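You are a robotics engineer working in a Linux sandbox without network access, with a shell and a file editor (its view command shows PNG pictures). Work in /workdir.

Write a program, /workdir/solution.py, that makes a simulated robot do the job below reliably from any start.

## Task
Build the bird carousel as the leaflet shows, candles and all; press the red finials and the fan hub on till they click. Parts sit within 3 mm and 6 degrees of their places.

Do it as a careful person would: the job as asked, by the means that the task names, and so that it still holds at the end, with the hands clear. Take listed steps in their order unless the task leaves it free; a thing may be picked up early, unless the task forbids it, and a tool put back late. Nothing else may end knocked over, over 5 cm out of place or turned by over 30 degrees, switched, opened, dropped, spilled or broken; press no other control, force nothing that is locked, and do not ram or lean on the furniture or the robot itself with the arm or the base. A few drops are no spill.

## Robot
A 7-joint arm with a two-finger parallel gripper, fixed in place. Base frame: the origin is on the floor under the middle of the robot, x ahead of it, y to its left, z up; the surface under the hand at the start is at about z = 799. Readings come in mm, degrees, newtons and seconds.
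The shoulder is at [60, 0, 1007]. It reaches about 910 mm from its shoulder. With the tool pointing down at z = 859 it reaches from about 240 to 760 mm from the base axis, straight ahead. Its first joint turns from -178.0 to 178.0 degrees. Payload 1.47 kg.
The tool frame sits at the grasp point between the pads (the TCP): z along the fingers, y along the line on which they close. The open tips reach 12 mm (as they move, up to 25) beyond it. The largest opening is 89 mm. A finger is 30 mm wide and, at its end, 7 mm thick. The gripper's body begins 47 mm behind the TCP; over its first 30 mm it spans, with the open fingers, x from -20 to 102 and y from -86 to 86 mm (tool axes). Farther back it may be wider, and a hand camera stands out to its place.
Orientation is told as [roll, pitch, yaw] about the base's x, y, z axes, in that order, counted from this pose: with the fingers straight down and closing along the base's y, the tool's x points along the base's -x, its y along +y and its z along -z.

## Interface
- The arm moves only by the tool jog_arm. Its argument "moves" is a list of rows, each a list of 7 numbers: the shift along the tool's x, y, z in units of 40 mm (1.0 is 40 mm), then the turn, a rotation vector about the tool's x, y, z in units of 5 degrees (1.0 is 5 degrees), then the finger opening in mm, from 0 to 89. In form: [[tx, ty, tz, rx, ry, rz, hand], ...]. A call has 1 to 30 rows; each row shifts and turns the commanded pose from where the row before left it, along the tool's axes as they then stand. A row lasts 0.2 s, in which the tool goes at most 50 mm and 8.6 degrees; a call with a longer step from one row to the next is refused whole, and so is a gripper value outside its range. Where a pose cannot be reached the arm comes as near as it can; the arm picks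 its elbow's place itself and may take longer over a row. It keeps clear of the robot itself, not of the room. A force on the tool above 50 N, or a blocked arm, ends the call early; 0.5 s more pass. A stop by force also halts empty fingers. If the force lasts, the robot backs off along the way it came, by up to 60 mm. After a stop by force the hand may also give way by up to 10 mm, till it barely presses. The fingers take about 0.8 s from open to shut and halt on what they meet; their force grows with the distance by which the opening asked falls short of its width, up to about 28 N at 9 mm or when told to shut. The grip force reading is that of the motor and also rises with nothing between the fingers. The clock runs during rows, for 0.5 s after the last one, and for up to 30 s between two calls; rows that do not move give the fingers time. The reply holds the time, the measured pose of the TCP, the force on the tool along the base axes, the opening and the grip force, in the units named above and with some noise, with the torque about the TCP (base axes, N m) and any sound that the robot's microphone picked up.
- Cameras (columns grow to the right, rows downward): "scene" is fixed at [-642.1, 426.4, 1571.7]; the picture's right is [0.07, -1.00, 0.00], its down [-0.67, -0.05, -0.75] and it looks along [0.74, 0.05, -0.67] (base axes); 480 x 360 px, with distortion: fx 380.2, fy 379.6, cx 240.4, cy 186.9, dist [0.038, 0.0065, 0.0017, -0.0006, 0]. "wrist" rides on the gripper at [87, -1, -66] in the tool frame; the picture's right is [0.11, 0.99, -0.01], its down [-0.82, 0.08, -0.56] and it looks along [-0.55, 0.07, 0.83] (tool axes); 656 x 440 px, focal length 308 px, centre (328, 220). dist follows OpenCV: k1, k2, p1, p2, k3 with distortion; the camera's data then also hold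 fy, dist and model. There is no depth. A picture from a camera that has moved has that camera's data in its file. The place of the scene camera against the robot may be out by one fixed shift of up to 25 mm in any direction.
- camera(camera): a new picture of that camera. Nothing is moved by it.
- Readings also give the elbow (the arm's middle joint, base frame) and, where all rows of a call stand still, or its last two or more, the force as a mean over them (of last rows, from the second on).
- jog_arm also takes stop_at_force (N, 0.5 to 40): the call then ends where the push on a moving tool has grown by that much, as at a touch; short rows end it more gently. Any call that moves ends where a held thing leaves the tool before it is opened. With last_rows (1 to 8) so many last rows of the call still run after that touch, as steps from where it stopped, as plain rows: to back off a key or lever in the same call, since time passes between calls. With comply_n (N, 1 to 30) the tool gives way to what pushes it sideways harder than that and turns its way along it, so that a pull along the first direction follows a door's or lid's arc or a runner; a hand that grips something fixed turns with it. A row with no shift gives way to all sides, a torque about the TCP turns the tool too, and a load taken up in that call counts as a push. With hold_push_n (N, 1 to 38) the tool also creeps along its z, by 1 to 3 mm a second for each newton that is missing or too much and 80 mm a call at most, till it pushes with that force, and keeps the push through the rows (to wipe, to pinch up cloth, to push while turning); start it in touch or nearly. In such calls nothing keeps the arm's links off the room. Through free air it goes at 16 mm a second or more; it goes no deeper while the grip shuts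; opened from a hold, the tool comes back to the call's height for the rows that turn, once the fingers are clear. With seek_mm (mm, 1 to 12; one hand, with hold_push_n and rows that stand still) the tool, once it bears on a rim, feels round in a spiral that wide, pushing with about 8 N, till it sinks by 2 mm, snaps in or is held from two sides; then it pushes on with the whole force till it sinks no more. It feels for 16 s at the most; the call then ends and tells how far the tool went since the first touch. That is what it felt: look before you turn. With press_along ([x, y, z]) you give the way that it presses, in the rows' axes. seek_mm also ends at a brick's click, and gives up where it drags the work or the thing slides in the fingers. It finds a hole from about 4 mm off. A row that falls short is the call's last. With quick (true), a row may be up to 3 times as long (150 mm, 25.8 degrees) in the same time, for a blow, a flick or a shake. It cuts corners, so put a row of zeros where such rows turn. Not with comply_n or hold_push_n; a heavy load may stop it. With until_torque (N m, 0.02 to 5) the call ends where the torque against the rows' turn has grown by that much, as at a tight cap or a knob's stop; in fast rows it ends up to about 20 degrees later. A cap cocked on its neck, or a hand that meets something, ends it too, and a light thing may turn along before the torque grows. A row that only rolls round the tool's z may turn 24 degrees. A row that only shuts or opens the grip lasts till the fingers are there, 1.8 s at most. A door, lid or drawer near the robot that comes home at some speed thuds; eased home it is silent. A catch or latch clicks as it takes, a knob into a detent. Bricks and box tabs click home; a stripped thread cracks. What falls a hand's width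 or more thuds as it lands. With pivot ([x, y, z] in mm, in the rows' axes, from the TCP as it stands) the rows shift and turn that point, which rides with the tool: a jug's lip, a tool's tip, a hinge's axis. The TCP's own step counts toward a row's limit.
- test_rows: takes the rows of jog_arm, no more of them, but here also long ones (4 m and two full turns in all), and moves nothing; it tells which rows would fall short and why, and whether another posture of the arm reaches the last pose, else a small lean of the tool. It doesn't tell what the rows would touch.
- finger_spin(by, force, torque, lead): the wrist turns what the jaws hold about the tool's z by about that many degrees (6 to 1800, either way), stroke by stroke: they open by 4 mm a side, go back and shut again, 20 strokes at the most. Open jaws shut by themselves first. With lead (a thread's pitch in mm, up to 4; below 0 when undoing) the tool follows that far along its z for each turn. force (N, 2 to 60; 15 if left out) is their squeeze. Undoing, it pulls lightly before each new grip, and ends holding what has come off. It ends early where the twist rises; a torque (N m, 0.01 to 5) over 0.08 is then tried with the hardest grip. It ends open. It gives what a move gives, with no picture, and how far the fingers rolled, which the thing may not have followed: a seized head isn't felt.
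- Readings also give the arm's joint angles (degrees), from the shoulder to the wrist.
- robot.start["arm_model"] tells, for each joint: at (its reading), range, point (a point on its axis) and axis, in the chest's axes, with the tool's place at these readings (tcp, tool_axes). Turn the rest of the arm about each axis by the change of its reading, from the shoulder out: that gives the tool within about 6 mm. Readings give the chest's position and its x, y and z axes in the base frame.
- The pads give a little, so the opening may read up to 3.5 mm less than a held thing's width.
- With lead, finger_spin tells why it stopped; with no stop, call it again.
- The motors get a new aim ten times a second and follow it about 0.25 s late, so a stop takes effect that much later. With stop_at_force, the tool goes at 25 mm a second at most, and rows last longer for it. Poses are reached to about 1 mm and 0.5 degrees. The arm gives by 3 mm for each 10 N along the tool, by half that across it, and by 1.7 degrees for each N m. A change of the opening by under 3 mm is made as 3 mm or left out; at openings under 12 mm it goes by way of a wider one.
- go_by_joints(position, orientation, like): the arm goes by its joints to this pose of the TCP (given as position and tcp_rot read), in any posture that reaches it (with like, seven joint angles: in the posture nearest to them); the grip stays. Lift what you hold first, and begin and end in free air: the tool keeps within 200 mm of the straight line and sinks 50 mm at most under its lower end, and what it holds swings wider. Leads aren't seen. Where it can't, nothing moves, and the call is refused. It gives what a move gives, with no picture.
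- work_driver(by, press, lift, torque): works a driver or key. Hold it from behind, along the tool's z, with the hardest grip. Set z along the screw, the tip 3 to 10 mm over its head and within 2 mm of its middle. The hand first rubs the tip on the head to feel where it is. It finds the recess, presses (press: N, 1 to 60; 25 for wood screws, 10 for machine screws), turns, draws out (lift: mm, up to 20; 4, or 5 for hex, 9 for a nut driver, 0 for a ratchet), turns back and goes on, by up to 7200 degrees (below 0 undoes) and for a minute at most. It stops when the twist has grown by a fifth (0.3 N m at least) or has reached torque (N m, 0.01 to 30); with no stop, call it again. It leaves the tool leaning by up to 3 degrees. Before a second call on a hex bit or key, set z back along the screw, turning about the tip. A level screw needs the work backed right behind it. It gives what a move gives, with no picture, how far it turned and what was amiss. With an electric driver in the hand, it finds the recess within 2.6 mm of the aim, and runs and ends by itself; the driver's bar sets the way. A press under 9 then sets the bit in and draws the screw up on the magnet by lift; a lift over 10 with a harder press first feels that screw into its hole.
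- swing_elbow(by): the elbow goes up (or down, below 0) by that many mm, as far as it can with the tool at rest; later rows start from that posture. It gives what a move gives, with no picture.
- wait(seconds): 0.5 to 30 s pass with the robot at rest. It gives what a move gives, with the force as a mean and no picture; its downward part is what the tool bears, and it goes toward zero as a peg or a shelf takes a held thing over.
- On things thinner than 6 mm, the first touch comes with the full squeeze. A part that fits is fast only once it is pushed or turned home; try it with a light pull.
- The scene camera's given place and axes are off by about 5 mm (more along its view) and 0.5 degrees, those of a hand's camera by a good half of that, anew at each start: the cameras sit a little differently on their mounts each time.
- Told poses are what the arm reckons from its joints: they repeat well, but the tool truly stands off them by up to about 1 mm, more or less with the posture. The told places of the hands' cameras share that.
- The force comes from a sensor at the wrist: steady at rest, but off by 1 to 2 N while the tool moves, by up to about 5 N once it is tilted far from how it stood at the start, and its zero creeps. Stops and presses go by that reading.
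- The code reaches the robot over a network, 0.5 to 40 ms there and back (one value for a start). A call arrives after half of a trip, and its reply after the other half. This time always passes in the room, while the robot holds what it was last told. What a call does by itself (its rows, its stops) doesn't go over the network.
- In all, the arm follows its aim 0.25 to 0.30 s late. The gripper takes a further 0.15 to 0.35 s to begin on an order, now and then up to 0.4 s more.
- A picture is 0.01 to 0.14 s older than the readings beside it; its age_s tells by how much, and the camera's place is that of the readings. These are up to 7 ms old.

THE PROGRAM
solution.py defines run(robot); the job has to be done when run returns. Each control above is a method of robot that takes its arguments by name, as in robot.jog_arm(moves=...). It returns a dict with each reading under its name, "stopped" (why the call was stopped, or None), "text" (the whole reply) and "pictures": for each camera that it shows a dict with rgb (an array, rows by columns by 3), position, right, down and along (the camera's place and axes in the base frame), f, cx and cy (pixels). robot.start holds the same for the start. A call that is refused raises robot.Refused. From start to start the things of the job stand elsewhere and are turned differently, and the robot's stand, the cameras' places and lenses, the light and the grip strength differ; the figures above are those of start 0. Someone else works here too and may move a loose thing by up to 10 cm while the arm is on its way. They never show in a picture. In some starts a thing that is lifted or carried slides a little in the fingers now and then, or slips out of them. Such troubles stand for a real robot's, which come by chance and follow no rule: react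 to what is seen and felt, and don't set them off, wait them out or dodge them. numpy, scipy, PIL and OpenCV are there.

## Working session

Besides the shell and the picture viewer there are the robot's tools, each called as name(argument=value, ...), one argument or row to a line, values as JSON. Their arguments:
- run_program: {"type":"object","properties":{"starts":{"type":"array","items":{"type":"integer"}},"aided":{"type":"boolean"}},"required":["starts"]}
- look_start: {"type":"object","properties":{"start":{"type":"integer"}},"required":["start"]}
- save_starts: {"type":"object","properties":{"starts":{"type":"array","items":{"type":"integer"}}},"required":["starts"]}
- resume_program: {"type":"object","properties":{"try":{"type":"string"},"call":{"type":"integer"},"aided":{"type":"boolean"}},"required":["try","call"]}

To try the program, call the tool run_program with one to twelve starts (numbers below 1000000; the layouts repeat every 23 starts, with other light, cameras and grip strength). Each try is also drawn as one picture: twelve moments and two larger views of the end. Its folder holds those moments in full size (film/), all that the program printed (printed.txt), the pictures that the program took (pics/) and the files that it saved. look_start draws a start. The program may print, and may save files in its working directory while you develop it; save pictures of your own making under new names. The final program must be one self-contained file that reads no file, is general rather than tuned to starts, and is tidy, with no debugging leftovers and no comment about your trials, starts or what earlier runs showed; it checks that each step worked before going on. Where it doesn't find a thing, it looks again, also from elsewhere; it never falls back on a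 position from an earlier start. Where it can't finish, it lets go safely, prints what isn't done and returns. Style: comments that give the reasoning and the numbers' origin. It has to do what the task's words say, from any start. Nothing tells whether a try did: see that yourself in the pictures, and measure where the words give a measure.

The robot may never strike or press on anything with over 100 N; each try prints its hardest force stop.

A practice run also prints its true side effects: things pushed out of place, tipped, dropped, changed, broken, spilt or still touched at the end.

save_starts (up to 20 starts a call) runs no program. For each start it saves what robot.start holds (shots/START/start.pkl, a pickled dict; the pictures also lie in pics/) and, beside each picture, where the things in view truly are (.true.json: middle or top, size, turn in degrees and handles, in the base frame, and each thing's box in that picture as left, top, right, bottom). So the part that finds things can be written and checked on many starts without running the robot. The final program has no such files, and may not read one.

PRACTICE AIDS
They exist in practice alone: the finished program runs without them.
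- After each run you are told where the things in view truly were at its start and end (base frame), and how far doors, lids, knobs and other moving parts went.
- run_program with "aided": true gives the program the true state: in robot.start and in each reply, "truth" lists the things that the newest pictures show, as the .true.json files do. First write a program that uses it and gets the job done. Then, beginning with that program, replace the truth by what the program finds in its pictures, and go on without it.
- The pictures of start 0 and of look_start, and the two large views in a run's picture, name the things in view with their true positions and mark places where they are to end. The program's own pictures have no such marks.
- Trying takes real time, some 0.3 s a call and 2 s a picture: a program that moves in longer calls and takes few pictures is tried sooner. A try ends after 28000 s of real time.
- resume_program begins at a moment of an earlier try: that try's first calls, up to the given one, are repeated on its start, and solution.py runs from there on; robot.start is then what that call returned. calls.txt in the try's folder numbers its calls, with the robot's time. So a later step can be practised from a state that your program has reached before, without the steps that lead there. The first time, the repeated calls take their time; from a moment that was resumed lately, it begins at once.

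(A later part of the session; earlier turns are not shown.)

```bash
cd /workdir && sed -n 1,420p src/h_job.py
```

```text
# ---------------------------------------------------------------------------------------------
# The job
# ---------------------------------------------------------------------------------------------

# For each kind: what it goes on, its places there, and how far it slides from the first touch to home.
BRIDGE_SEAT = SOCKET_TOP - PILLAR_FOOT + PILLAR_SHOULDER
SEATS = {
    'turntable': ('base', [shift(PLATE_TOP * Z)], SOCKET_TOP - PLATE_TOP),
    'bird': ('turntable', [shift(at + DISC_TOP * Z) @ turn(Z, bearing(at) + 90) for at in PINS], PIN_TOP - DISC_TOP),
    'candle': ('base', [shift(at + PLATE_TOP * Z) for at in CUPS], SOCKET_TOP - PLATE_TOP),
    'pillar': ('base', [shift(at + (SOCKET_TOP - PILLAR_FOOT) * Z) for at in SOCKETS], PILLAR_FOOT),
    'bridge': ('base', [shift(BRIDGE_SEAT * Z)], PLATE_TOP + SPINDLE_TOP - BRIDGE_SEAT),
    'finial': ('bridge', [shift(at + BRIDGE_TOP * Z) for at in SOCKETS], PILLAR_TOP - PILLAR_SHOULDER - BRIDGE_TOP),
    'hub': ('turntable', [shift(COLLAR_TOP * Z)], SPINDLE_TOP - COLLAR_TOP),
    'vane': ('hub', [turn(Z, 60 * k) @ shift((HUB_HOLE, 0, HUB_TOP)) for k in range(6)], VANE_PEG)}
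CLICKING = ('finial', 'hub')
STOOD_IN = ('bird', 'candle', 'vane')      # nothing holds these down, and they can be set right at any time
PATIENCE = 24           # steps without a part more in place; finding a dropped part and turning it over takes about 8
# Where to try for a hole that is not where it was seen: rings a peg's play apart.
FEELING = [0 * X] * 2 + [heading(a) for a in range(0, 360, 60)] + [2 * heading(a) for a in range(0, 360, 36)]


class Job(Bench):
    # ----- Choosing

    def seats(self, part, exact=True):
        """The places in the carousel that are still free for a part, in every turn that will do."""
        kind = part.kind
        on, seats, _ = SEATS[kind]
        taken = [body.pose[:3, 3] for body in self.besides(part) if body.kind == kind]
        places = []
        for parent, seat, yaw in itertools.product(self.built, seats, SAME_TO_HOLD.get(kind, ROUND)):
            seat = pose(seat[:3, :3], seat[:3, 3] * self.scale) @ turn(Z, yaw)
            if parent.kind == on and all(norm((parent.pose @ seat)[:3, 3] - point) > 8 for point in taken):
                # Turntable and hub spin freely, but if the hand can, they go on as the leaflet draws them.
                unlike = exact and yaw % {'turntable': 180, 'hub': 60}.get(kind, 1) > 0
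                places.append(Place(parent.pose @ seat, 5 * unlike, (parent, seat)))
        return places

    def entry(self, kind):
        return SEATS[kind][2] * self.scale

    def free_spot(self, part):
        """The place on the table with the most room for a leaning hand."""
        foot = self.on_table(self.kinematics.shoulder)
        spots = foot + lattice(600, 20)
        spots = spots[(apply(inv(self.edge), spots)[:, 0] > 90) & np.any([view.shows(spots) for view in self.overview], 0)]
        points = self.planner(part).room.points[::5]
        return max(spots, key=lambda spot: np.min(norm((points - spot)[:, :2]) - 0.6 * (points[:, 2] - self.table))
                   - abs(norm(spot - foot) - 470) / 8)

    def lay_bys(self, part):
        return self.ways_to_lay(part, tuple(self.free_spot(part)))

    @functools.cache
    def ways_to_lay(self, part, spot):
        """Poses at a spot to let go of a part in; each costs as much as going on from how it will then lie."""
        alike = SAME_TO_HOLD.get(part.kind, ROUND)
        downs = np.array([apply(turn(Z, yaw) @ turn(Y, tilt), Z) for tilt in range(2, 180, 8)
                          for yaw in np.arange(0, 1 if alike is ROUND else 360 / len(alike), 8 / heading(tilt)[1])])
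        ends, falls = part.shape.topple(downs)
        rests = np.argmax(angle(ends[:, None], ends) < 22, 1)

        @functools.cache
        def onward(rest, yaw):
            T = set_down(part.shape, turn(Z, yaw) @ inv(frame(-ends[rest], (1, 2, 3))), spot)
            plan = self.plan_from(part, T, self.seats(part, False))
            return T, min(plan.cost, 20) if plan else 20 + angle(ends[rest], -Z) / 6

        places = []
        for (down, rest, fall), yaw in itertools.product(zip(downs, rests, falls), range(0, 360, 45)):
            # The fingers jog it as they open and it may swing on past a shallow rest, so it is judged by
            # the worst that some degrees either way can do; the more of them, the longer this has gone on.
            margin = min(20 + self.idle, 10 + 2 * angle(down, ends[rest]))
            near = (angle(downs, down) < margin) | (angle(downs, ends[rest]) < 12)
            cost = fall / 2 + max(onward(other, yaw)[1] for other in set(rests[near]))
            T = set_down(part.shape, onward(rest, yaw)[0] @ swing(down, ends[rest]), spot)
            places += [Place(T @ turn(Z, same), cost) for same in alike]
        least = min(place.cost for place in places)
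        return [Place(place.pose, place.cost - least) for place in places]

    def plan_from(self, part, T, goals):
        starts = [Place(T @ turn(Z, yaw)) for yaw in SAME_TO_HOLD.get(part.kind, ROUND)]
        grasps = grasps_for(part.kind, part.shape, goals[0].seat is None)
        return self.planner(part).plan(grasps, starts, goals, self.entry(part.kind) + 35)

    def can_take(self, part, T):
        return self.plan_from(part, T, [Place(T)]) is not None

    def plan(self, part):
        """A plan to bring the part to its place or, if it lies too awkwardly for that, to turn it over."""
        plan = self.plan_from(part, part.pose, self.seats(part, False))
        # A round bird at the very edge of the pads could pop out; turned first, it can mostly be held better.
        poor = plan is None or (part.kind == 'bird' and plan.grasp.cost > 2.2 and not self.idle)
        if poor and self.can_take(part, part.pose):
            plan = self.plan_from(part, part.pose, self.lay_bys(part)) or plan
        return plan

    def choose(self, kind):
        """The part of a kind to take next and its plan, which is None if no part can be got at."""
        def covered(part):
            points = part.points
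            others = np.vstack([body.points for body in self.besides(part) if body.kind in PARTS])
            distance, k = cKDTree(points[:, :2]).query(others[:, :2])
            return np.any((distance < 1) & (others[:, 2] > points[k, 2]))

        # What lies askew has few grasps, so it goes first, while the carousel still has the most room.
        options = []
        for part in sorted(self.loose(kind), key=lambda body: (covered(body), round(body.pose[2, 2], 1))):
            if kind == 'vane' and part.pose[2, 2] < 0.995:
                # From high up, a vane on its back can pass for one the right way up.
                part = self.look_afresh(part, 30)
            plan = self.plan(part)
            if plan:
                options.append((plan.cost, (part, plan)))
                if plan.cost < 3 or part.pose[2, 2] < 0.995:
                    break
        return cheapest(options) if options else (part, None)

    # ----- Handling

    def come_near(self, visit, stop):
        """Go to one of a visit's stops, looking on the way. If that fails, the visit stays shunned."""
        self.shunned.append(visit.stops[0])
        views = self.come_to(visit.stops[stop], visit.joints[stop])
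        self.shunned.pop()
        return views

    def reach_for(self, part, plan):
        """Lay the open fingers round a part. Returns the plan, made anew if from close by it lies otherwise, and the tool pose."""
        arm = self.arm
        for _ in range(3):
            arm.opening, on_part = plan.take.opening, inv(part.pose) @ plan.take.stops[0]
            views = self.come_near(plan.take, 1)
            self.confirm(part, views)
            tool = part.pose @ on_part
            if part.kind == 'turntable':
                self.find_pins(part, views)
            print('reach spare %.2f' % self.room(part).spare(tool, arm.opening))
            if self.room(part).spare(tool, arm.opening) > -0.3:     # the arm's give takes up a graze of 1 mm
                arm.jog(tool, step=5, stop_at_force=6)
                return plan, tool
            plan = self.plan(part)
            if plan is None:
                break
        raise Trouble(f'a {part.kind} lies more awkwardly than it seemed')

    def take(self, part, plan, tool):
        arm, visit = self.arm, plan.take
        self.shunned.append(tool)
        if apart(arm.tool, tool)[0] > 3:
            raise Trouble(f'the hand met something on its way to a {part.kind}')
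        arm.grip(plan.grasp.width - 16)         # the full squeeze comes at 9 mm under the width
        print('took', part.kind, 'gap', arm.gap, 'width %.1f' % plan.grasp.width, 'off', (inv(tool) @ arm.tool)[:3, 3])
        # A vane's stem gets up to 6.5 mm narrower as it rolls.
        if not -(7.5 if part.kind == 'vane' else 2.5) < arm.gap - plan.grasp.width < 2.5 or arm.gap < 3:
            arm.grip(visit.opening)
            raise Trouble(f'the fingers did not close on a {part.kind} as they should')
        self.shunned.pop()
        # Closing, the pads centre the part between them, but do not move it along them.
        self.held, self.taken_at = part, visit
        self.hold = self.first_hold = shift((inv(arm.tool) @ tool)[:3, 3] * (1, 0, 1)) @ inv(tool) @ part.pose
        arm.move(shift(LIFT * Z) @ arm.aim, step=8)
        if self.refit_held(self.look()) < 0.25:
            arm.jog(tool, step=5, stop_at_force=3)
            self.let_go(visit.opening)
            self.look_afresh(part, 60)
            raise Trouble(f'a {part.kind} did not sit in the fingers as it should')

    def let_go(self, opening):
        arm, part = self.arm, self.held
        part.pose, self.held = arm.tool @ self.hold, None
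        arm.grip(max(opening, arm.gap + 4))
        arm.move(arm.aim @ shift(-BACK_OFF * Z), step=10)

    def visit_with_held(self, places, rise):
        """Where nothing else will do, as between two vanes, the fingers may graze something as they open."""
        planner, on_part = self.planner(), inv(self.hold)
        return planner.to_give(on_part, self.arm.gap, places, rise) or planner.to_give(on_part, self.arm.gap - 4, places, rise)

    def set_aside(self):
        """Put the held part down on free table, or else where it came from, and see how it has come to rest."""
        arm, part = self.arm, self.held
        visit = self.visit_with_held(self.lay_bys(part), LIFT) or self.taken_at
        self.shunned.append(visit.stops[0])
        self.travel(visit.stops[2], visit.joints[2])
        if visit.place.cost < 15:       # a mere makeshift stays shunned, so that the next one is another
            self.shunned.pop()
        if not arm.jog(shift(8 * Z) @ visit.stops[0], step=5, stop_at_force=4):
            arm.jog(visit.stops[0], step=1.2, stop_at_force=2)
        self.let_go(visit.opening)
        self.look_afresh(part, 60)

    def visit_to_push(self, part, way):
        """Where to set the shut fingertips down behind a part, to push it along `way`; None without room."""
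        planner, lane = self.planner(part), frame(Z, way, self.on_table(part.middle))
        x, y, z = apply(inv(lane), part.points).T
        rear = x[(np.abs(y) < 4) & (z > 4)].min(initial=0)
        places = [Place(lane @ shift((rear - back, side, 2 + abs(lean) / 8)) @ turn(Z, yaw) @ turn(X, lean),
                        back / 4 + abs(side) / 2)
                  for back, side, yaw, lean in itertools.product((12, 16, 20), (0, -4, 4, -7, 7), range(0, 360, 90),
                                                                 range(-30, 31, 15))]
        # The hand needs room all along its way, so the things round it are smeared the other way.
        smeared = [planner.room.points - t * way for t in (0, 0.4, 0.8, 1.2)]
        planner.room = Room(np.vstack(smeared + [part.points]), self.table)
        return planner.visit(planner.options(frame(-Z, X, tip_reach(0) * Z), 0, places), [0], LIFT)

    def push_clear(self, part):
        """Push a part away from what it lies too close to, but not towards the table's edge."""
        arm, others, points = self.arm, cKDTree(self.room(part).points), part.points[::4]

        def inland(way):
            return apply(inv(self.edge), points + way)[:, 0].min()

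        def crowding(way):
            return sum(np.mean(1 / (others.query(points + t * way)[0] + 2) ** 2) for t in (0.15, 0.4, 0.7, 1))

        ways = [length * heading(a) for length in (20, 40) for a in ROUND]
        ways = sorted((way for way in ways if inland(way) > min(20, inland(0))), key=crowding)[:16]
        for way in sorted(ways, key=lambda way: not self.can_take(part, shift(way) @ part.pose)):
            visit = self.visit_to_push(part, way)
            if visit:
                arm.opening = 0
                self.confirm(part, self.come_near(visit, 2))
                self.shunned.append(visit.stops[0])     # a second push should be another one
                arm.jog(visit.stops[0], step=4, stop_at_force=3)
                print('shove down', (arm.tool - visit.stops[0])[:3, 3], way)
                if apart(arm.tool, visit.stops[0])[0] < 3:
                    arm.jog(shift(way + 5 * unit(way)) @ arm.aim, step=3, stop_at_force=5)
                print('shove end', (arm.tool - visit.stops[0])[:3, 3], arm.force)
                arm.move(shift(-3 * unit(way)) @ arm.aim, shift(LIFT * Z - 3 * unit(way)) @ arm.aim, step=8)
                self.look_afresh(part, 70)
                return
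        self.stale = True
        raise Trouble(f'the hand cannot get at a {part.kind}')

    def short_of(self, goal):
        """How far the held part still is above a pose. One that has slipped may have dropped right in."""
        return -np.inf if self.slipped() else (self.arm.tool @ self.hold - goal)[2, 3]

    def lower(self, aim, entry, force, enough):
        """Feel the held part into its hole; it begins to enter `entry` mm above the pose that aim() sees."""
        arm, goal = self.arm, aim([])
        for attempt, offset in enumerate(FEELING):
            arm.line_up(shift(offset) @ goal @ shift((entry + 3) * Z) @ inv(self.hold),
                        apply(self.hold, self.held.shape.low[2] * Z))
            tip = lambda: apply(arm.tool @ self.hold, self.held.shape.low[2] * Z) - apply(goal, self.held.shape.low[2] * Z)
            e0 = tip()
            stopped = arm.jog(shift(-(entry + 2 + force / 3) * Z) @ arm.aim, step=1.2, stop_at_force=force)
            print('lower', self.held.kind, attempt, offset[:2], 'before', e0, 'after', tip(), 'entry %.1f' % entry, bool(stopped))
            if self.short_of(goal) < enough:
                return goal
            arm.move(shift(round(entry + 3 - self.short_of(goal)) * Z) @ arm.aim)
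            if attempt % 7 == 0:
                view = self.look()
                self.refit_held(view)
                goal = aim([view])
        raise Trouble(f'a {self.held.kind} did not find its hole')

    def slipped(self):
        return self.held is not None and self.arm.gap < self.arm.opening + 3

    def give(self):
        """Put the held part into a free place of its kind. Returns False if this grasp does not allow it."""
        arm, part = self.arm, self.held
        entry = self.entry(part.kind)
        for _ in range(4):
            visit = self.visit_with_held(self.seats(part), entry + 35)
            if visit is None:
                return False
            parent, seat = visit.place.seat
            views = self.come_near(visit, 2)
            self.refit_held(views[-1])
            self.refit_carousel(views)

            def aim(more):
                self.confirm(parent, views + more)
                return parent.pose @ seat

            if max(apart(aim([]) @ inv(self.hold), visit.stops[0])) < 5:
                break
        if part.kind == 'bridge':
            for body in self.all_of('turntable') + self.all_of('pillar'):
                self.refit(body, views)
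            tops = [apply(body.pose, PILLAR_TOP * self.scale * Z) for body in self.all_of('pillar')]
            tip = apply(self.all_of('turntable')[0].pose, (SPINDLE_TOP - 6) * self.scale * Z)
            goal = parent.pose @ seat
            print('bridge', tip - goal[:3, 3], np.mean(tops, 0) - goal[:3, 3], wrap(bearing(tops[0] - tops[1]) - bearing(goal[:3, 0]), 180), norm(tops[0] - tops[1]) / self.scale)
            self.lower(lambda more: shift((tip - goal[:3, 3]) * (1, 1, 0) + 24 * self.scale * Z) @ goal, entry - 24 * self.scale, 3, 2)
            entry = 20 * self.scale
        clicks = arm.clicks
        goal = self.lower(aim, entry, 3 if part.kind in ('bird', 'vane') else 7, entry - 3.5)
        if part.kind in CLICKING:
            # The pads hold about 16 N. A tighter fit slides in them and is pressed from above afterwards,
            # for a finger that slid down onto the bridge's end would lever the far pillar out.
            arm.push(25, lambda: arm.clicks > clicks or self.short_of(goal) < -0.5)
        else:
            arm.push(12, lambda: self.short_of(goal) < 1.2)
        print('short', self.short_of(goal))
        self.let_go(visit.opening)
        part.pose, part.parent, part.seat, part.fast = goal, parent, seat, part.kind in CLICKING and arm.clicks > clicks
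        self.built.append(part)
        self.check_seated(part)
        return True

    def seated(self, part):
        """Whether a part is believed to be within the task's 3 mm and 6 degrees, with a margin for the camera.

        A peg that is home holds its part within 3.5 degrees, which is closer than a lean can be seen;
        only a bird can turn farther, on its round pin.
        """
        off = inv(part.parent.pose @ part.seat) @ part.pose
        proud = part.kind in CLICKING and not part.fast     # it may stand high till it is pressed
        print('seated', part.kind, off[:3, 3], np.degrees(rotvec(off)))
        return (norm(off[:3, 3] * (1, 1, not proud)) < 2.5 and angle(off[:3, 2], Z) < 8
                and (part.kind != 'bird' or abs(bearing(off[:3, 0])) < 4.5))

    def check_seated(self, part):
        """See that a part is in its place, from here or else from other sides; if not, it counts as loose again."""
        views, facing = [self.look()], bearing(part.middle - self.kinematics.shoulder)
        if part.kind in ('bird', 'vane'):       # these show little from behind the hand, and best from above
            views += self.look_at(part.middle, 220, leans=(20,))
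        for side in (-90, 90, 0, None):
            self.refit_carousel(views)
            self.refit(part.parent, views)
            seen = self.refit(part, views)
            if seen and self.seated(part):
                return
            if side is not None:
                views += self.look_at(part.middle, 240, facing + side + np.array([-30, 0, 30]), (-20, 0))
        if not part.fast:       # pulling at a part that has clicked would lift all that it is fixed to
            self.built.remove(part)
            part.parent = None
            if not seen:
                self.lose(part)
        raise Trouble(f'a {part.kind} did not stay in its place')

    def touch(self, part, spot, yaws, confirm):
        """Come down on a spot (a pose) of a part with the shut fingertips. Returns whether there was room."""
        arm, tips, before = self.arm, frame(-Z, X, tip_reach(0) * Z), part.middle
        visit = self.planner(part).to_give(tips, 0, [Place(spot @ turn(Z, yaw)) for yaw in yaws], LIFT)
        if visit is None:
            return False
        arm.opening = 0
        confirm(self.come_near(visit, 2))
        if norm(part.middle - before) > 5:
            raise Trouble(f'a {part.kind} is not where it was')
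        tool = shift(part.middle - before) @ visit.stops[0]
        arm.move(shift(14 * Z) @ tool)
        arm.jog(shift(-5 * Z) @ tool, step=1.5, stop_at_force=3)
        print('press touch', (arm.tool - tool)[:3, 3])
        return True

    def rock_onto_tail(self, bird):
        """A fallen bird with its beak on the table cannot be pinched there, but it rocks over like a see-saw."""
        tail = self.on_table(apply(bird.pose, TAIL * self.scale)) + 11 * self.scale * Z     # its top, once it is down
        if self.touch(bird, frame(Z, bird.pose[:3, 2], tail), (0, 180), lambda views: self.confirm(bird, views)):
            self.arm.move(shift(15 * Z) @ self.arm.aim, step=2)
            self.look_afresh(bird, 30)
        else:
            self.push_clear(bird)

    def press(self, part):
        """Press a part home with the shut fingertips, till it clicks; push fits take up to 35 N."""
        arm, clicks = self.arm, self.arm.clicks
        if not self.touch(part, part.pose @ shift(part.shape.high[2] * Z), ROUND, self.refit_carousel):
            raise Trouble(f'there is no room to press a {part.kind}')
        part.fast = arm.push(40, lambda: arm.clicks > clicks)
        arm.move(shift(LIFT * Z) @ arm.aim)
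        self.check_seated(part)

    # ----- The whole job

    def to_do(self, kind):
        return PARTS[kind] - sum(body.kind == kind and body.fast == (kind in CLICKING) for body in self.built)

    def advance(self, kind):
        """Do the next thing that is needed for a kind, from whatever state the last one has left."""
        if self.slipped():
            part, self.held = self.held, None
            part.pose, self.stale = self.arm.tool @ self.hold, True
            self.lose(part)
        self.back_away()
        unpressed = [body for body in self.built if body.kind in CLICKING and not body.fast]
        if self.base is None:
            self.survey()
        elif self.held:
            self.set_aside()
        elif self.stale:
            self.survey_again()
        elif unpressed:
            self.press(unpressed[0])
        elif self.missing(kind):
            self.hunt(kind)
        else:
            part, plan = self.choose(kind)
            if kind == 'bird' and part.pose[2, 0] < -0.1:
                self.rock_onto_tail(part)
            elif plan:
                plan, tool = self.reach_for(part, plan)
                self.take(part, plan, tool)
                if plan.give.place.seat:
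                    self.give()
            elif self.idle:
                self.push_clear(part)
            else:
                self.stale = True       # a nook between parts that are gone by now may have passed for clutter

    def inspect(self):
        """Look at the carousel from all round. Parts that are merely stood in may have been jogged."""
        views = self.look_round_carousel()
        self.refit_carousel(views)
        doubted = [part for part in self.built[1:] if not (self.refit(part, views) and self.seated(part))]
        print('INSPECT', [part.kind for part in doubted])
        for part in doubted:
            if part.kind in STOOD_IN:
                self.check_seated(part)
            else:
```

```bash
cd /workdir && sed -n 420,470p src/h_job.py; cat src/g_bench.py
```

```text
            else:
                print(f'A {part.kind} was put in its place, but can no longer be seen to be there.')

    def build(self):
        """Work through the leaflet's steps in their order, for as long as that makes headway."""
        least, step = np.inf, None
        while self.idle < PATIENCE:
            left = [kind for kind in PARTS for _ in range(self.to_do(kind))]
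            least, self.idle = min(least, len(left)), 0 if len(left) < least else self.idle + 1
            try:
                if step in STOOD_IN and step not in left:
                    self.inspect()
                if not left:
                    return
                step = left[0]
                self.advance(step)
            except (Trouble, self.arm.robot.Refused) as trouble:
                print(f'Looking again: {trouble}.')

    def finish(self):
        """Put down whatever is still held, lift the hand clear, and tell what is not done."""
        arm = self.arm

        def put_down_here():
            if self.held and not self.slipped():
                arm.jog(shift((self.table - arm.tool[2, 3]) * Z) @ arm.tool, step=5, stop_at_force=3)
                self.let_go(arm.gap + 8)

        def lift_clear():
            arm.move(self.planner().raised(arm.tool, arm.joints, self.table + ALOFT)[0])

        holding = self.held is not None and not self.slipped()
        for step in [self.back_away] + [self.set_aside] * holding + [put_down_here, lift_clear]:
            try:
                step()
            except (Trouble, self.arm.robot.Refused) as trouble:
                print(f'While clearing up: {trouble}.')
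        left = [f'{self.to_do(kind)} of {count} {kind}' for kind, count in PARTS.items() if self.to_do(kind)]
        print(f'Not in place: {", ".join(left)}.' if left else 'The carousel is built.')


def run(robot):
    job = Job(robot)
    try:
        job.build()
    finally:
        job.finish()


# ---------------------------------------------------------------------------------------------
# The bench: what is where, and moving about and looking without touching anything
# ---------------------------------------------------------------------------------------------

PARTS = {'turntable': 1, 'bird': 2, 'candle': 4, 'pillar': 2, 'bridge': 1, 'finial': 2, 'hub': 1, 'vane': 6}
TOLD_TABLE = 799        # from the robot's description; the true height is within 10 mm of it
ALOFT = 330             # at this height over the table the hand clears the carousel by its own length
# How far a part may be off in its seat, by the play of its pegs and the arm's own error of about
# half a millimetre: (mm sideways, mm up, degrees of lean, degrees of turn).
PLAY = {'base': (0.7, 0.4, 0.05, 0.4), 'turntable': (0.5, 0.3, 1, 4), 'bird': (0.5, 0.3, 0.5, 4),
        'candle': (0.4, 0.3, 1, 0), 'pillar': (0.4, 0.3, 0.3, 0), 'bridge': (0.7, 0.4, 0.2, 0.5),
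        'finial': (0.7, 0.4, 0.3, 0), 'hub': (1.2, 0.4, 0.4, 4), 'vane': (0.5, 0.4, 4, 3)}
# (radius, bearing) from the shoulder of overlapping views from above, covering the arm's side of the table.
SURVEY = [(400, b) for b in (-5, 20, 45, 70, 95)] + [(600, b) for b in (85, 66, 47, 28, 9, -10)] + [(520, -26)]


class Bench:
    def __init__(self, robot):
        self.arm, self.kinematics = Arm(robot), Kinematics(robot.start)
        self.mount_error, self.table, self.scale = np.eye(4), TOLD_TABLE, 1.0
        self.shapes, self.bodies, self.built, self.clutter = {}, [], [], np.zeros((0, 3))
        self.base = self.edge = self.held = self.taken_at = None
        self.hold = self.first_hold = None      # the held part's pose in the tool frame, now and when it was taken
        self.overview, self.shunned = [], []
        self.gone = []          # (kind, place) of parts that were last seen there
        self.idle = 0           # steps since the last one that put a part in its place
        self.stale = False      # whether something has turned out not to be as the overview shows
        # The arm's own foot, and the mast beside it on the robot's stand (placed from the scene camera's view).
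        stand = Shape([lathe([(65, -250), (65, 60)]), lathe([(42, -250), (42, 550)], (-200, 180, 0))])
        self.stand = self.kinematics.shoulder + stand.skin(15)[0]

    def all_of(self, kind):
        return [body for body in self.bodies if body.kind == kind]

    def loose(self, kind):
        return [body for body in self.all_of(kind) if body not in self.built]

    def besides(self, *parts):
        return [body for body in self.bodies if body not in (*parts, self.held)]

    def on_table(self, point):
        return np.array([point[0], point[1], self.table])

    def room(self, *ignored):
        return Room(np.vstack([self.clutter] + [body.points for body in self.besides(*ignored)]), self.table)

    def planner(self, *ignored):
        return Planner(self.kinematics, Room(np.vstack([self.room(*ignored).points, self.stand]), self.table), self.shunned)

    def look(self):
        picture = self.arm.picture()
        tool = told_camera(picture) @ inv(self.arm.mount)
        return View(picture, tool, self.arm.gap, self.mount_error, self.held and self.held.moved(tool @ self.hold))

    def aiming(self, target, distance, side, lean):
        """The tool pose that centres a target, with the camera on the given side (a bearing) of the hand.

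        At a `lean` of 0 the fingers point straight down, at 33 the camera does.
        """
        T = turn(Z, side + 180) @ pose(FINGERS_DOWN) @ turn(Y, lean) @ pose(self.arm.mount[:3, :3])
        return shift(target - distance * T[:3, 2]) @ T @ inv(self.arm.mount)

    def load(self, opening):
        """The box round the held part in the tool frame, or else that between the fingers, where nothing may pass."""
        if self.held is None:
            return (-15, -opening / 2, -47), (15, opening / 2, 25)
        corners = apply(self.hold, self.held.shape.corners)
        corners = np.vstack([corners, corners * (1, -1, 1)])
        return corners.min(0), corners.max(0)

    def travel(self, tool, joints):
        arm, planner = self.arm, Planner(self.kinematics, self.room(), [])
        opening = max(arm.opening, arm.gap)
        for _ in range(5):
            route = planner.route((arm.tool, arm.joints), (tool, joints), opening, self.load(opening))
            if route:
                break
            # Higher up there is more room, and on its way the arm may find itself an easier posture.
            arm.jog(shift(np.clip(self.table + ALOFT - arm.tool[2, 3], 0, 60) * Z) @ arm.tool, step=5, stop_at_force=5)
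        else:
            raise Trouble('there is no clear way for the arm')
        first, stops = route
        if apart(arm.tool, first)[0] > 2:
            arm.move(first, step=30)
        for stop in stops:
            arm.swing_to(*stop)
        arm.move(tool)

    def back_away(self):
        """Draw the hand out of a tight spot, upward or along its fingers, whichever has more room."""
        arm, room = self.arm, self.planner().room
        if room.spare(arm.tool, arm.gap) < 2:
            ways = [shift(LIFT * Z) @ arm.tool] + [arm.tool @ shift(-BACK_OFF * Z)] * (self.held is None)
            arm.jog(max(ways, key=lambda T: sum(min(room.spare(between(arm.tool, T, t), arm.gap), 1) for t in (0.2, 0.5, 1))),
                    step=5, stop_at_force=15)

    def look_at(self, target, distance, sides=range(0, 360, 30), leans=(33, 10)):
        """A list of one picture, from the handiest of the given directions; empty if none leaves room."""
        arm, planner, options = self.arm, self.planner(), []
        opening = arm.opening if self.held else WIDE_OPEN       # open fingers hide the least
        for side, lean in itertools.product(sides, leans):
            tool = self.aiming(target, distance, side, lean)
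            if planner.room.spare(tool, opening, self.load(opening)) > 1.5:
                strain, joints = self.kinematics.follow([tool])
                if strain < 1.5 and planner.room.clears_arm(self.kinematics.forward(joints)[1]):
                    options.append((strain + np.abs(joints[0] - arm.joints).max() / 100, (tool, joints[0])))
        if not options:
            return []
        self.travel(*cheapest(options))
        if arm.opening != opening:
            arm.grip(opening)
        return [self.look()]

    def look_round_carousel(self):
        middle, facing = apply(self.base.pose, 110 * Z), bearing(self.base.middle - self.kinematics.shoulder)
        views = self.look_at(middle, 290, leans=(25,))
        for side in (-110, 0, 110):
            views += self.look_at(middle, 290, facing + side + np.array([-20, 0, 20]), (-25, -10))
        return views

    def come_to(self, tool, joints):
        """Go to a pose by way of one beside it; the two pictures together tell depth."""
        room, opening, options = self.planner().room, self.arm.opening, []
        for offset in ((0, 70, -25), (0, -70, -25), (0, 80, -70), (0, -80, -70), (-60, 0, -50), (0, 0, -50)):
            beside = tool @ shift(offset)
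            (solved,), (reached,) = self.kinematics.solve([beside], joints)
            spare = min(room.spare(between(tool, beside, t), opening, self.load(opening)) for t in (0.25, 0.5, 0.75, 1))
            if reached and spare > 0.8 and np.abs(solved - joints).max() < 50:
                options.append((self.kinematics.strain(solved) + len(options) / 4 - beside[2, 3] / 200, (beside, solved)))
        if not options:
            self.travel(tool, joints)
            return [self.look()]
        self.travel(*cheapest(options))
        first = self.look()
        self.arm.move(tool)
        return [first, self.look()]

    def overlook(self):
        """Picture the whole table from 400 mm up, where the fingers clear all that stands on it."""
        arm, foot = self.arm, self.on_table(self.kinematics.shoulder)
        arm.move(self.planner().raised(arm.tool, arm.joints, self.table + ALOFT)[0])
        arm.opening, self.overview = WIDE_OPEN, []
        for radius, side in SURVEY:
            tool = frame(-Z, heading(side + 90), foot + radius * heading(side) + 400 * Z) @ turn(Z, 180) @ inv(arm.mount)
            if not self.overview:
                arm.swing_to([tool], self.kinematics.follow([tool])[1])
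            arm.move(tool, step=45)
            self.overview.append(self.look())
        return self.atlas()

    def atlas(self):
        return Atlas(self.overview, self.on_table(self.kinematics.shoulder) + 380 * heading(40), 600)

    def calibrate(self, T, scale, views):
        T, self.scale, self.mount_error, match = calibrate(T, scale, views)
        if match < 0.3:
            raise Trouble('the base was not found')
        self.table = T[2, 3]
        self.shapes = {kind: Shape(solids, self.scale) for kind, solids in SOLIDS.items()}
        self.base = Body('base', self.shapes['base'], T)
        self.bodies, self.built = [self.base], [self.base]
        for view in self.overview + views:
            view.correct(self.mount_error)
        self.edge = find_table_edge(self.overview, T[:3, 3], self.on_table(self.kinematics.shoulder))

    def survey(self):
        """Find the base, calibrate the camera on it, then find the parts and the clutter."""
        atlas = self.overlook()
        T, scale = find_base(self.overview, atlas.middle, 400)
        views = nearest_views(self.overview, T[:3, 3], 6)
        self.calibrate(T, scale, views)
        # The camera's place on the hand shows only when the hand turns and leans about a fixed thing.
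        self.clutter = find_clutter(self.overview, self.edge, self.bodies)
        self.add_found(('turntable', 'candle', 'pillar'))
        facing, views = bearing(T[:3, 3] - self.kinematics.shoulder), views[:3]
        for side, lean in ((-130, 0), (-85, -15), (-45, 15), (0, -20), (45, 15), (85, -15), (130, 0)):
            for distance in (185, 230, 280):
                more = self.look_at(self.base.middle, distance, [facing + side], (lean,))
                views += more
                if more:
                    break
        self.calibrate(self.base.pose, self.scale, views)
        self.find_loose()

    def survey_again(self):
        """Keep what is still in its place, and find the rest afresh."""
        atlas = self.overlook()
        if not self.refit(self.base, nearest_views(self.overview, self.base.middle, 5)):
            self.find_base_again(atlas)
        self.bodies = [body for body in self.bodies if body in self.built or body.kind in HOLES
                       or self.refit(body, nearest_views(self.overview, body.middle, 4))]
        self.find_loose()
        self.stale = False

    def find_base_again(self, atlas):
        near = Atlas(atlas.views, self.on_table(self.base.middle), 130)
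        before, views = self.base.pose, nearest_views(atlas.views, self.base.middle, 5)
        for _, body in search('base', self.base.shape, USUAL_RESTS['base'], 2, near, []):
            # The base looks the same turned half round; it will have turned the lesser way.
            self.carry(self.base, cheapest([(apart(T, before)[1], T) for T in (body.pose, body.pose @ turn(Z, 180))]))
            if self.refit(self.base, views):
                return
        self.carry(self.base, before)
        raise Trouble('the base was not found')

    def add_found(self, kinds):
        whole = self.atlas()
        for kind in kinds:
            # From above a pillar is a mere dark dot, so it is sought where the candles stand.
            candles = [body.middle for body in self.all_of('rack') or self.loose('candle') if kind == 'pillar']
            atlas = Atlas(self.overview, self.on_table(np.mean(candles, 0)), 120) if candles else whole
            found = self.candidates(kind, USUAL_RESTS[kind], self.missing(kind), atlas)
            self.bodies += [body for score, body in found if score > RECOGNISED]

    def add_board(self, kind, kinds_in_it):
        """A board's edges are soft and much hidden, so it is placed by the parts that stand in its holes."""
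        feet = [self.on_table(body.pose[:3, 3])
                for name in kinds_in_it for body in self.loose(name) if body.pose[2, 2] > 0.99]
        holes, known = HOLES[kind] * self.scale, self.all_of(kind)
        boards = [Body(kind, self.shapes[kind], shift(a) @ turn(Z, bearing(b - a) - bearing(q - p)) @ shift(-p))
                  for a, b in itertools.combinations(feet, 2) for p, q in itertools.permutations(holes, 2)
                  if abs(norm(b - a) - norm(q - p)) < 3]

        def merit(board):
            filled = sum(norm(apply(board.pose, holes) - foot).min() < 3 for foot in feet)
            views = nearest_views(self.overview, board.middle, 4)
            return filled + (2 if board in known else sweep(board, views, lattice(2, 2)).max())

        if boards:
            self.bodies = self.besides(*known) + [max(known + boards, key=merit)]

    def missing(self, kind):
        return PARTS.get(kind, 1) - len(self.all_of(kind))

    def candidates(self, kind, rests, count, atlas):
        """Like search, leaving out places at which a closer look has shown no such part."""
        empty = [place for other, place in self.gone if other == kind]
        found = search(kind, self.shapes[kind], rests, count + len(empty), atlas, self.bodies) if count else []
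        return [(score, body) for score, body in found if all(norm(body.middle - place) > 5 for place in empty)][:count]

    def find_loose(self):
        self.add_found(PARTS)
        self.add_board('rack', ('candle', 'pillar'))
        self.add_board('board', ('vane',))
        self.clutter = find_clutter(self.overview, self.edge, self.bodies)

    def lose(self, part):
        self.bodies, self.built = self.besides(part), [body for body in self.built if body is not part]
        self.gone.append((part.kind, part.middle))

    def hunt(self, kind):
        """Look closely for a missing part: where it was last seen, then wherever the overview hints at one."""
        last = [place for other, place in self.gone if other == kind][-1:]
        if any(self.find_near(kind, place, 120, True) for place in last):
            return
        hints = self.candidates(kind, all_rests(kind), 3, self.atlas())
        if not any(self.find_near(kind, hint.middle, 40, self.idle > 3) for _, hint in hints):
            self.stale = True
            raise Trouble(f'a {kind} was not found')

    def find_near(self, kind, place, radius, fallen):
        """Look down on a patch from three sides for a part that lies there in any way; add it if it is there."""
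        place = self.on_table(place)
        distance = radius / 2 + 180 + max(self.shapes[kind].high[2], 30)     # the fingers must clear it, were it on end
        views = [view for side in (0, 120, 240) for view in self.look_at(place + 60 * heading(side), distance)]
        atlas = Atlas(views or self.overview, place, radius)
        found = search(kind, self.shapes[kind], all_rests(kind), 1, atlas, self.bodies)
        if fallen and all(score < RECOGNISED + 0.08 for score, _ in found):
            found += search_askew(kind, self.shapes[kind], atlas, self.bodies)
        for score, body in sorted(found, key=lambda pair: -pair[0]):
            if score > RECOGNISED:
                if kind == 'vane':
                    body.pose = peg_side(body, atlas.views, self.bodies)
                self.bodies.append(body)
                self.clutter = self.clutter[cKDTree(body.points).query(self.clutter)[0] > 20]
                return body
        return None

    def look_afresh(self, part, radius):
        """Forget how a part lies, and find it again from close by."""
        self.lose(part)
        found = self.find_near(part.kind, part.middle, radius, radius > 30)
        if found is None:
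            self.stale = True
            raise Trouble(f'a {part.kind} is not where it was')
        self.gone.pop()
        return found

    def refit(self, body, views):
        """Correct a body's pose from close-ups. Returns whether it is still there."""
        lean, rise = PLAY[body.kind][2], 3 if body.kind == 'vane' else 0.3
        freedoms = [(PLAY[body.kind], body.pose)] * (body in self.built) + [((4, rise, lean, 8), shift(body.middle))]
        # Upright turned parts look the same from every side; so does the turntable with both its pins covered.
        plain = (body.kind in ('candle', 'pillar', 'finial') and body.pose[2, 2] > 0.9
                 or sum(bird.parent is body for bird in self.all_of('bird')) == 2)
        # Round outlines match in any turn, which would hold the fit back from a bird's tail or the bare hub's holes.
        bare = not any(other.parent is body for other in self.built)
        turns = {'bird': (0, -10, 10, -20, 20), 'hub': (0, -15, 15, 30)}.get(body.kind, (0,)) if bare else (0,)
        for (side, rise, lean, yaw), axes in freedoms:
            T, match = max((fit(body.moved(body.pose @ turn(Z, a)), views, self.besides(body),
                                (side, side, rise, lean, lean, 0 if plain else yaw), axes, (4 + side, 4, 3, 2, 1.3, 1, 1))
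                            for a in turns), key=lambda result: result[1])
            if match > RECOGNISED:
                self.carry(body, T)
                return True
        return False

    def confirm(self, body, views):
        """Refit a body; it has to be there in the newest view too, for it may be moved at any time."""
        if not (self.refit(body, views) and fit(body, views[-1:], self.besides(body), [0.5] * 6, reaches=(2, 1))[1] > 0.25):
            self.stale = True
            if body not in self.built:
                self.lose(body)
            raise Trouble(f'a {body.kind} is not where it was')

    def carry(self, body, T):
        """Move a body to pose T, and all that is built on it along with it."""
        for other in self.built:
            if other.parent is body:
                self.carry(other, T @ inv(body.pose) @ other.pose)
        body.pose = T

    def find_pins(self, turntable, views):
        """Turn the turntable's pose so that its pins lie on the two opposite spots that differ most from the disc."""
        circle = apply(turntable.pose, [apply(turn(Z, a), PINS[0] + (PIN_TOP - 4) * Z) * self.scale for a in range(360)])
        spindle = Body('spindle', Shape([lathe([(10, 0), (10, 90), (6, SPINDLE_TOP + 4)])], self.scale), turntable.pose)
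        odd = np.zeros(360)
        for view in views:
            colours, clear = sample(view.lab, view.project(circle)[None])[0], view.shows(circle)
            for body in self.besides(turntable) + view.in_front + [spindle]:
                clear &= ~body.hides(view.eye, circle)
            clear = ndimage.minimum_filter(clear, 9, mode='wrap')
            odd += np.minimum(norm(colours - ndimage.median_filter(colours, (45, 1), mode='wrap')), 20) * clear
        yaw = np.argmax(ndimage.gaussian_filter(odd[:180] + odd[180:], 3, mode='wrap'))
        turntable.pose = turntable.pose @ turn(Z, wrap(yaw, 180))

    def find_spin(self, turntable, views):
        """Follow the turntable, which spins at a touch, by the birds and vanes that ride on it."""
        riders = [body for body in self.built if body.kind in ('bird', 'vane')]
        if not riders:
            return self.find_pins(turntable, views)

        def match(yaw):
            motion = turntable.pose @ turn(Z, yaw) @ inv(turntable.pose)
            return np.mean([sweep(body.moved(motion @ body.pose), views, lattice(1.1, 1)).max() for body in riders])

        def refined(yaw):
            axes = turntable.pose @ turn(Z, yaw)
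            moved = [body.moved(axes @ inv(turntable.pose) @ body.pose) for body in riders]
            poses, matches = zip(*(fit(body, views, self.besides(*riders) + [other for other in moved if other is not body],
                                       (0.3, 0.3, 0.3, 0.3, 0.3, 4), axes, (3, 2, 1)) for body in moved))
            yaws = [np.degrees(rotvec(T @ inv(body.pose))[2]) for T, body in zip(poses, moved)]
            weights = np.array(matches) ** 4
            return -sum(matches), axes @ turn(Z, yaws @ weights / (weights.sum() + 0.01))

        (cost, T), found = refined(0), refined(max(range(-180, 180, 3), key=lambda yaw: match(yaw) - abs(yaw) / 2000))
        return self.carry(turntable, cheapest([(cost - 0.1, T), found]))

    def refit_carousel(self, views):
        self.refit(self.base, views)
        for body in self.built:
            if body.kind == 'turntable':
                self.find_spin(body, views)

    def ways_to_sit(self, part, tool):
        """Axes in the pads' plane, and the turns out of that plane that the held part may have taken."""
        across = tool[:3, 1] @ part.pose[:3, :3]
        if part.kind not in ('bird', 'vane') or abs(across[0]) > 0.5:
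            return tool @ shift(15 * Z), [np.eye(4)]
        middle = apply(part.pose, (STEM if part.kind == 'vane' else BREAST) * self.scale)
        axes = frame(np.cross(part.pose[:3, 0], tool[:3, 1]), part.pose[:3, 0], middle)
        if part.kind == 'bird':     # its round body rolls on the pads till its foot or its tail meets one
            return axes, [turn(Z, yaw) @ turn(X, roll) for yaw in range(-16, 17, 8) for roll in (-6, 0, 6)]
        # A vane's stem can only be rolled as the finger gap allows, which reads 0.3 mm wide.
        rolls = np.arange(0, 180, 3)
        misfit = np.abs(stem_width(rolls) * self.scale + 0.3 - self.arm.gap)
        rolls = wrap(bearing(across[1:]) - rolls[misfit < misfit.min() + 0.45], 180)
        return axes, [turn(X, roll) for roll in rolls if abs(roll) < 55]

    def refit_held(self, view):
        """See how the part sits in the fingers: it can slide and swivel in the plane of the pads."""
        part = self.held.moved(view.tool @ self.first_hold)
        pads, turns = self.ways_to_sit(part, view.tool)
        roll, yaw = {'bird': (2, 3), 'vane': (2, 0.5)}.get(part.kind, (0.3, 0.5))
        view.in_front.pop()
        T, match = fit(part, [view], self.besides(), (0.4, 0.7, 0.3, roll, 0.7, yaw), pads)
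        slides, guesses = lattice(12, 1)[:, [0, 2, 1]] @ pads[:3, :3].T, []
        for out_of_plane, swivel in itertools.product(turns, range(-24, 25, 3)):
            rolled = part.moved(pads @ out_of_plane @ inv(pads) @ part.pose)
            turned = part.moved(pads @ turn(Y, swivel) @ inv(pads) @ rolled.pose)
            costs = norm(slides) / 150 + abs(swivel) / 300 - sweep(turned, [view], slides)
            guesses.append((costs.min(), rolled, shift(slides[costs.argmin()]) @ turned.pose))
        for _, rolled, guess in sorted(guesses, key=lambda entry: entry[0])[:5]:
            slid, better = fit(rolled, [view], self.besides(), (1, 0.7, 2, roll, 5, yaw), pads, (4, 3, 2, 1.3, 1, 1), guess)
            # Depth shows poorly in one picture, so only a shift in the picture counts as a slide.
            pixels = norm(view.project(part.moved(slid).points) - view.project(part.moved(T).points)).max()
            if better > match + 0.03 and pixels > 4:
                T, match = slid, better
                self.first_hold = inv(view.tool) @ T
        self.hold = inv(view.tool) @ T
        view.in_front.append(self.held.moved(T))
        return match
```

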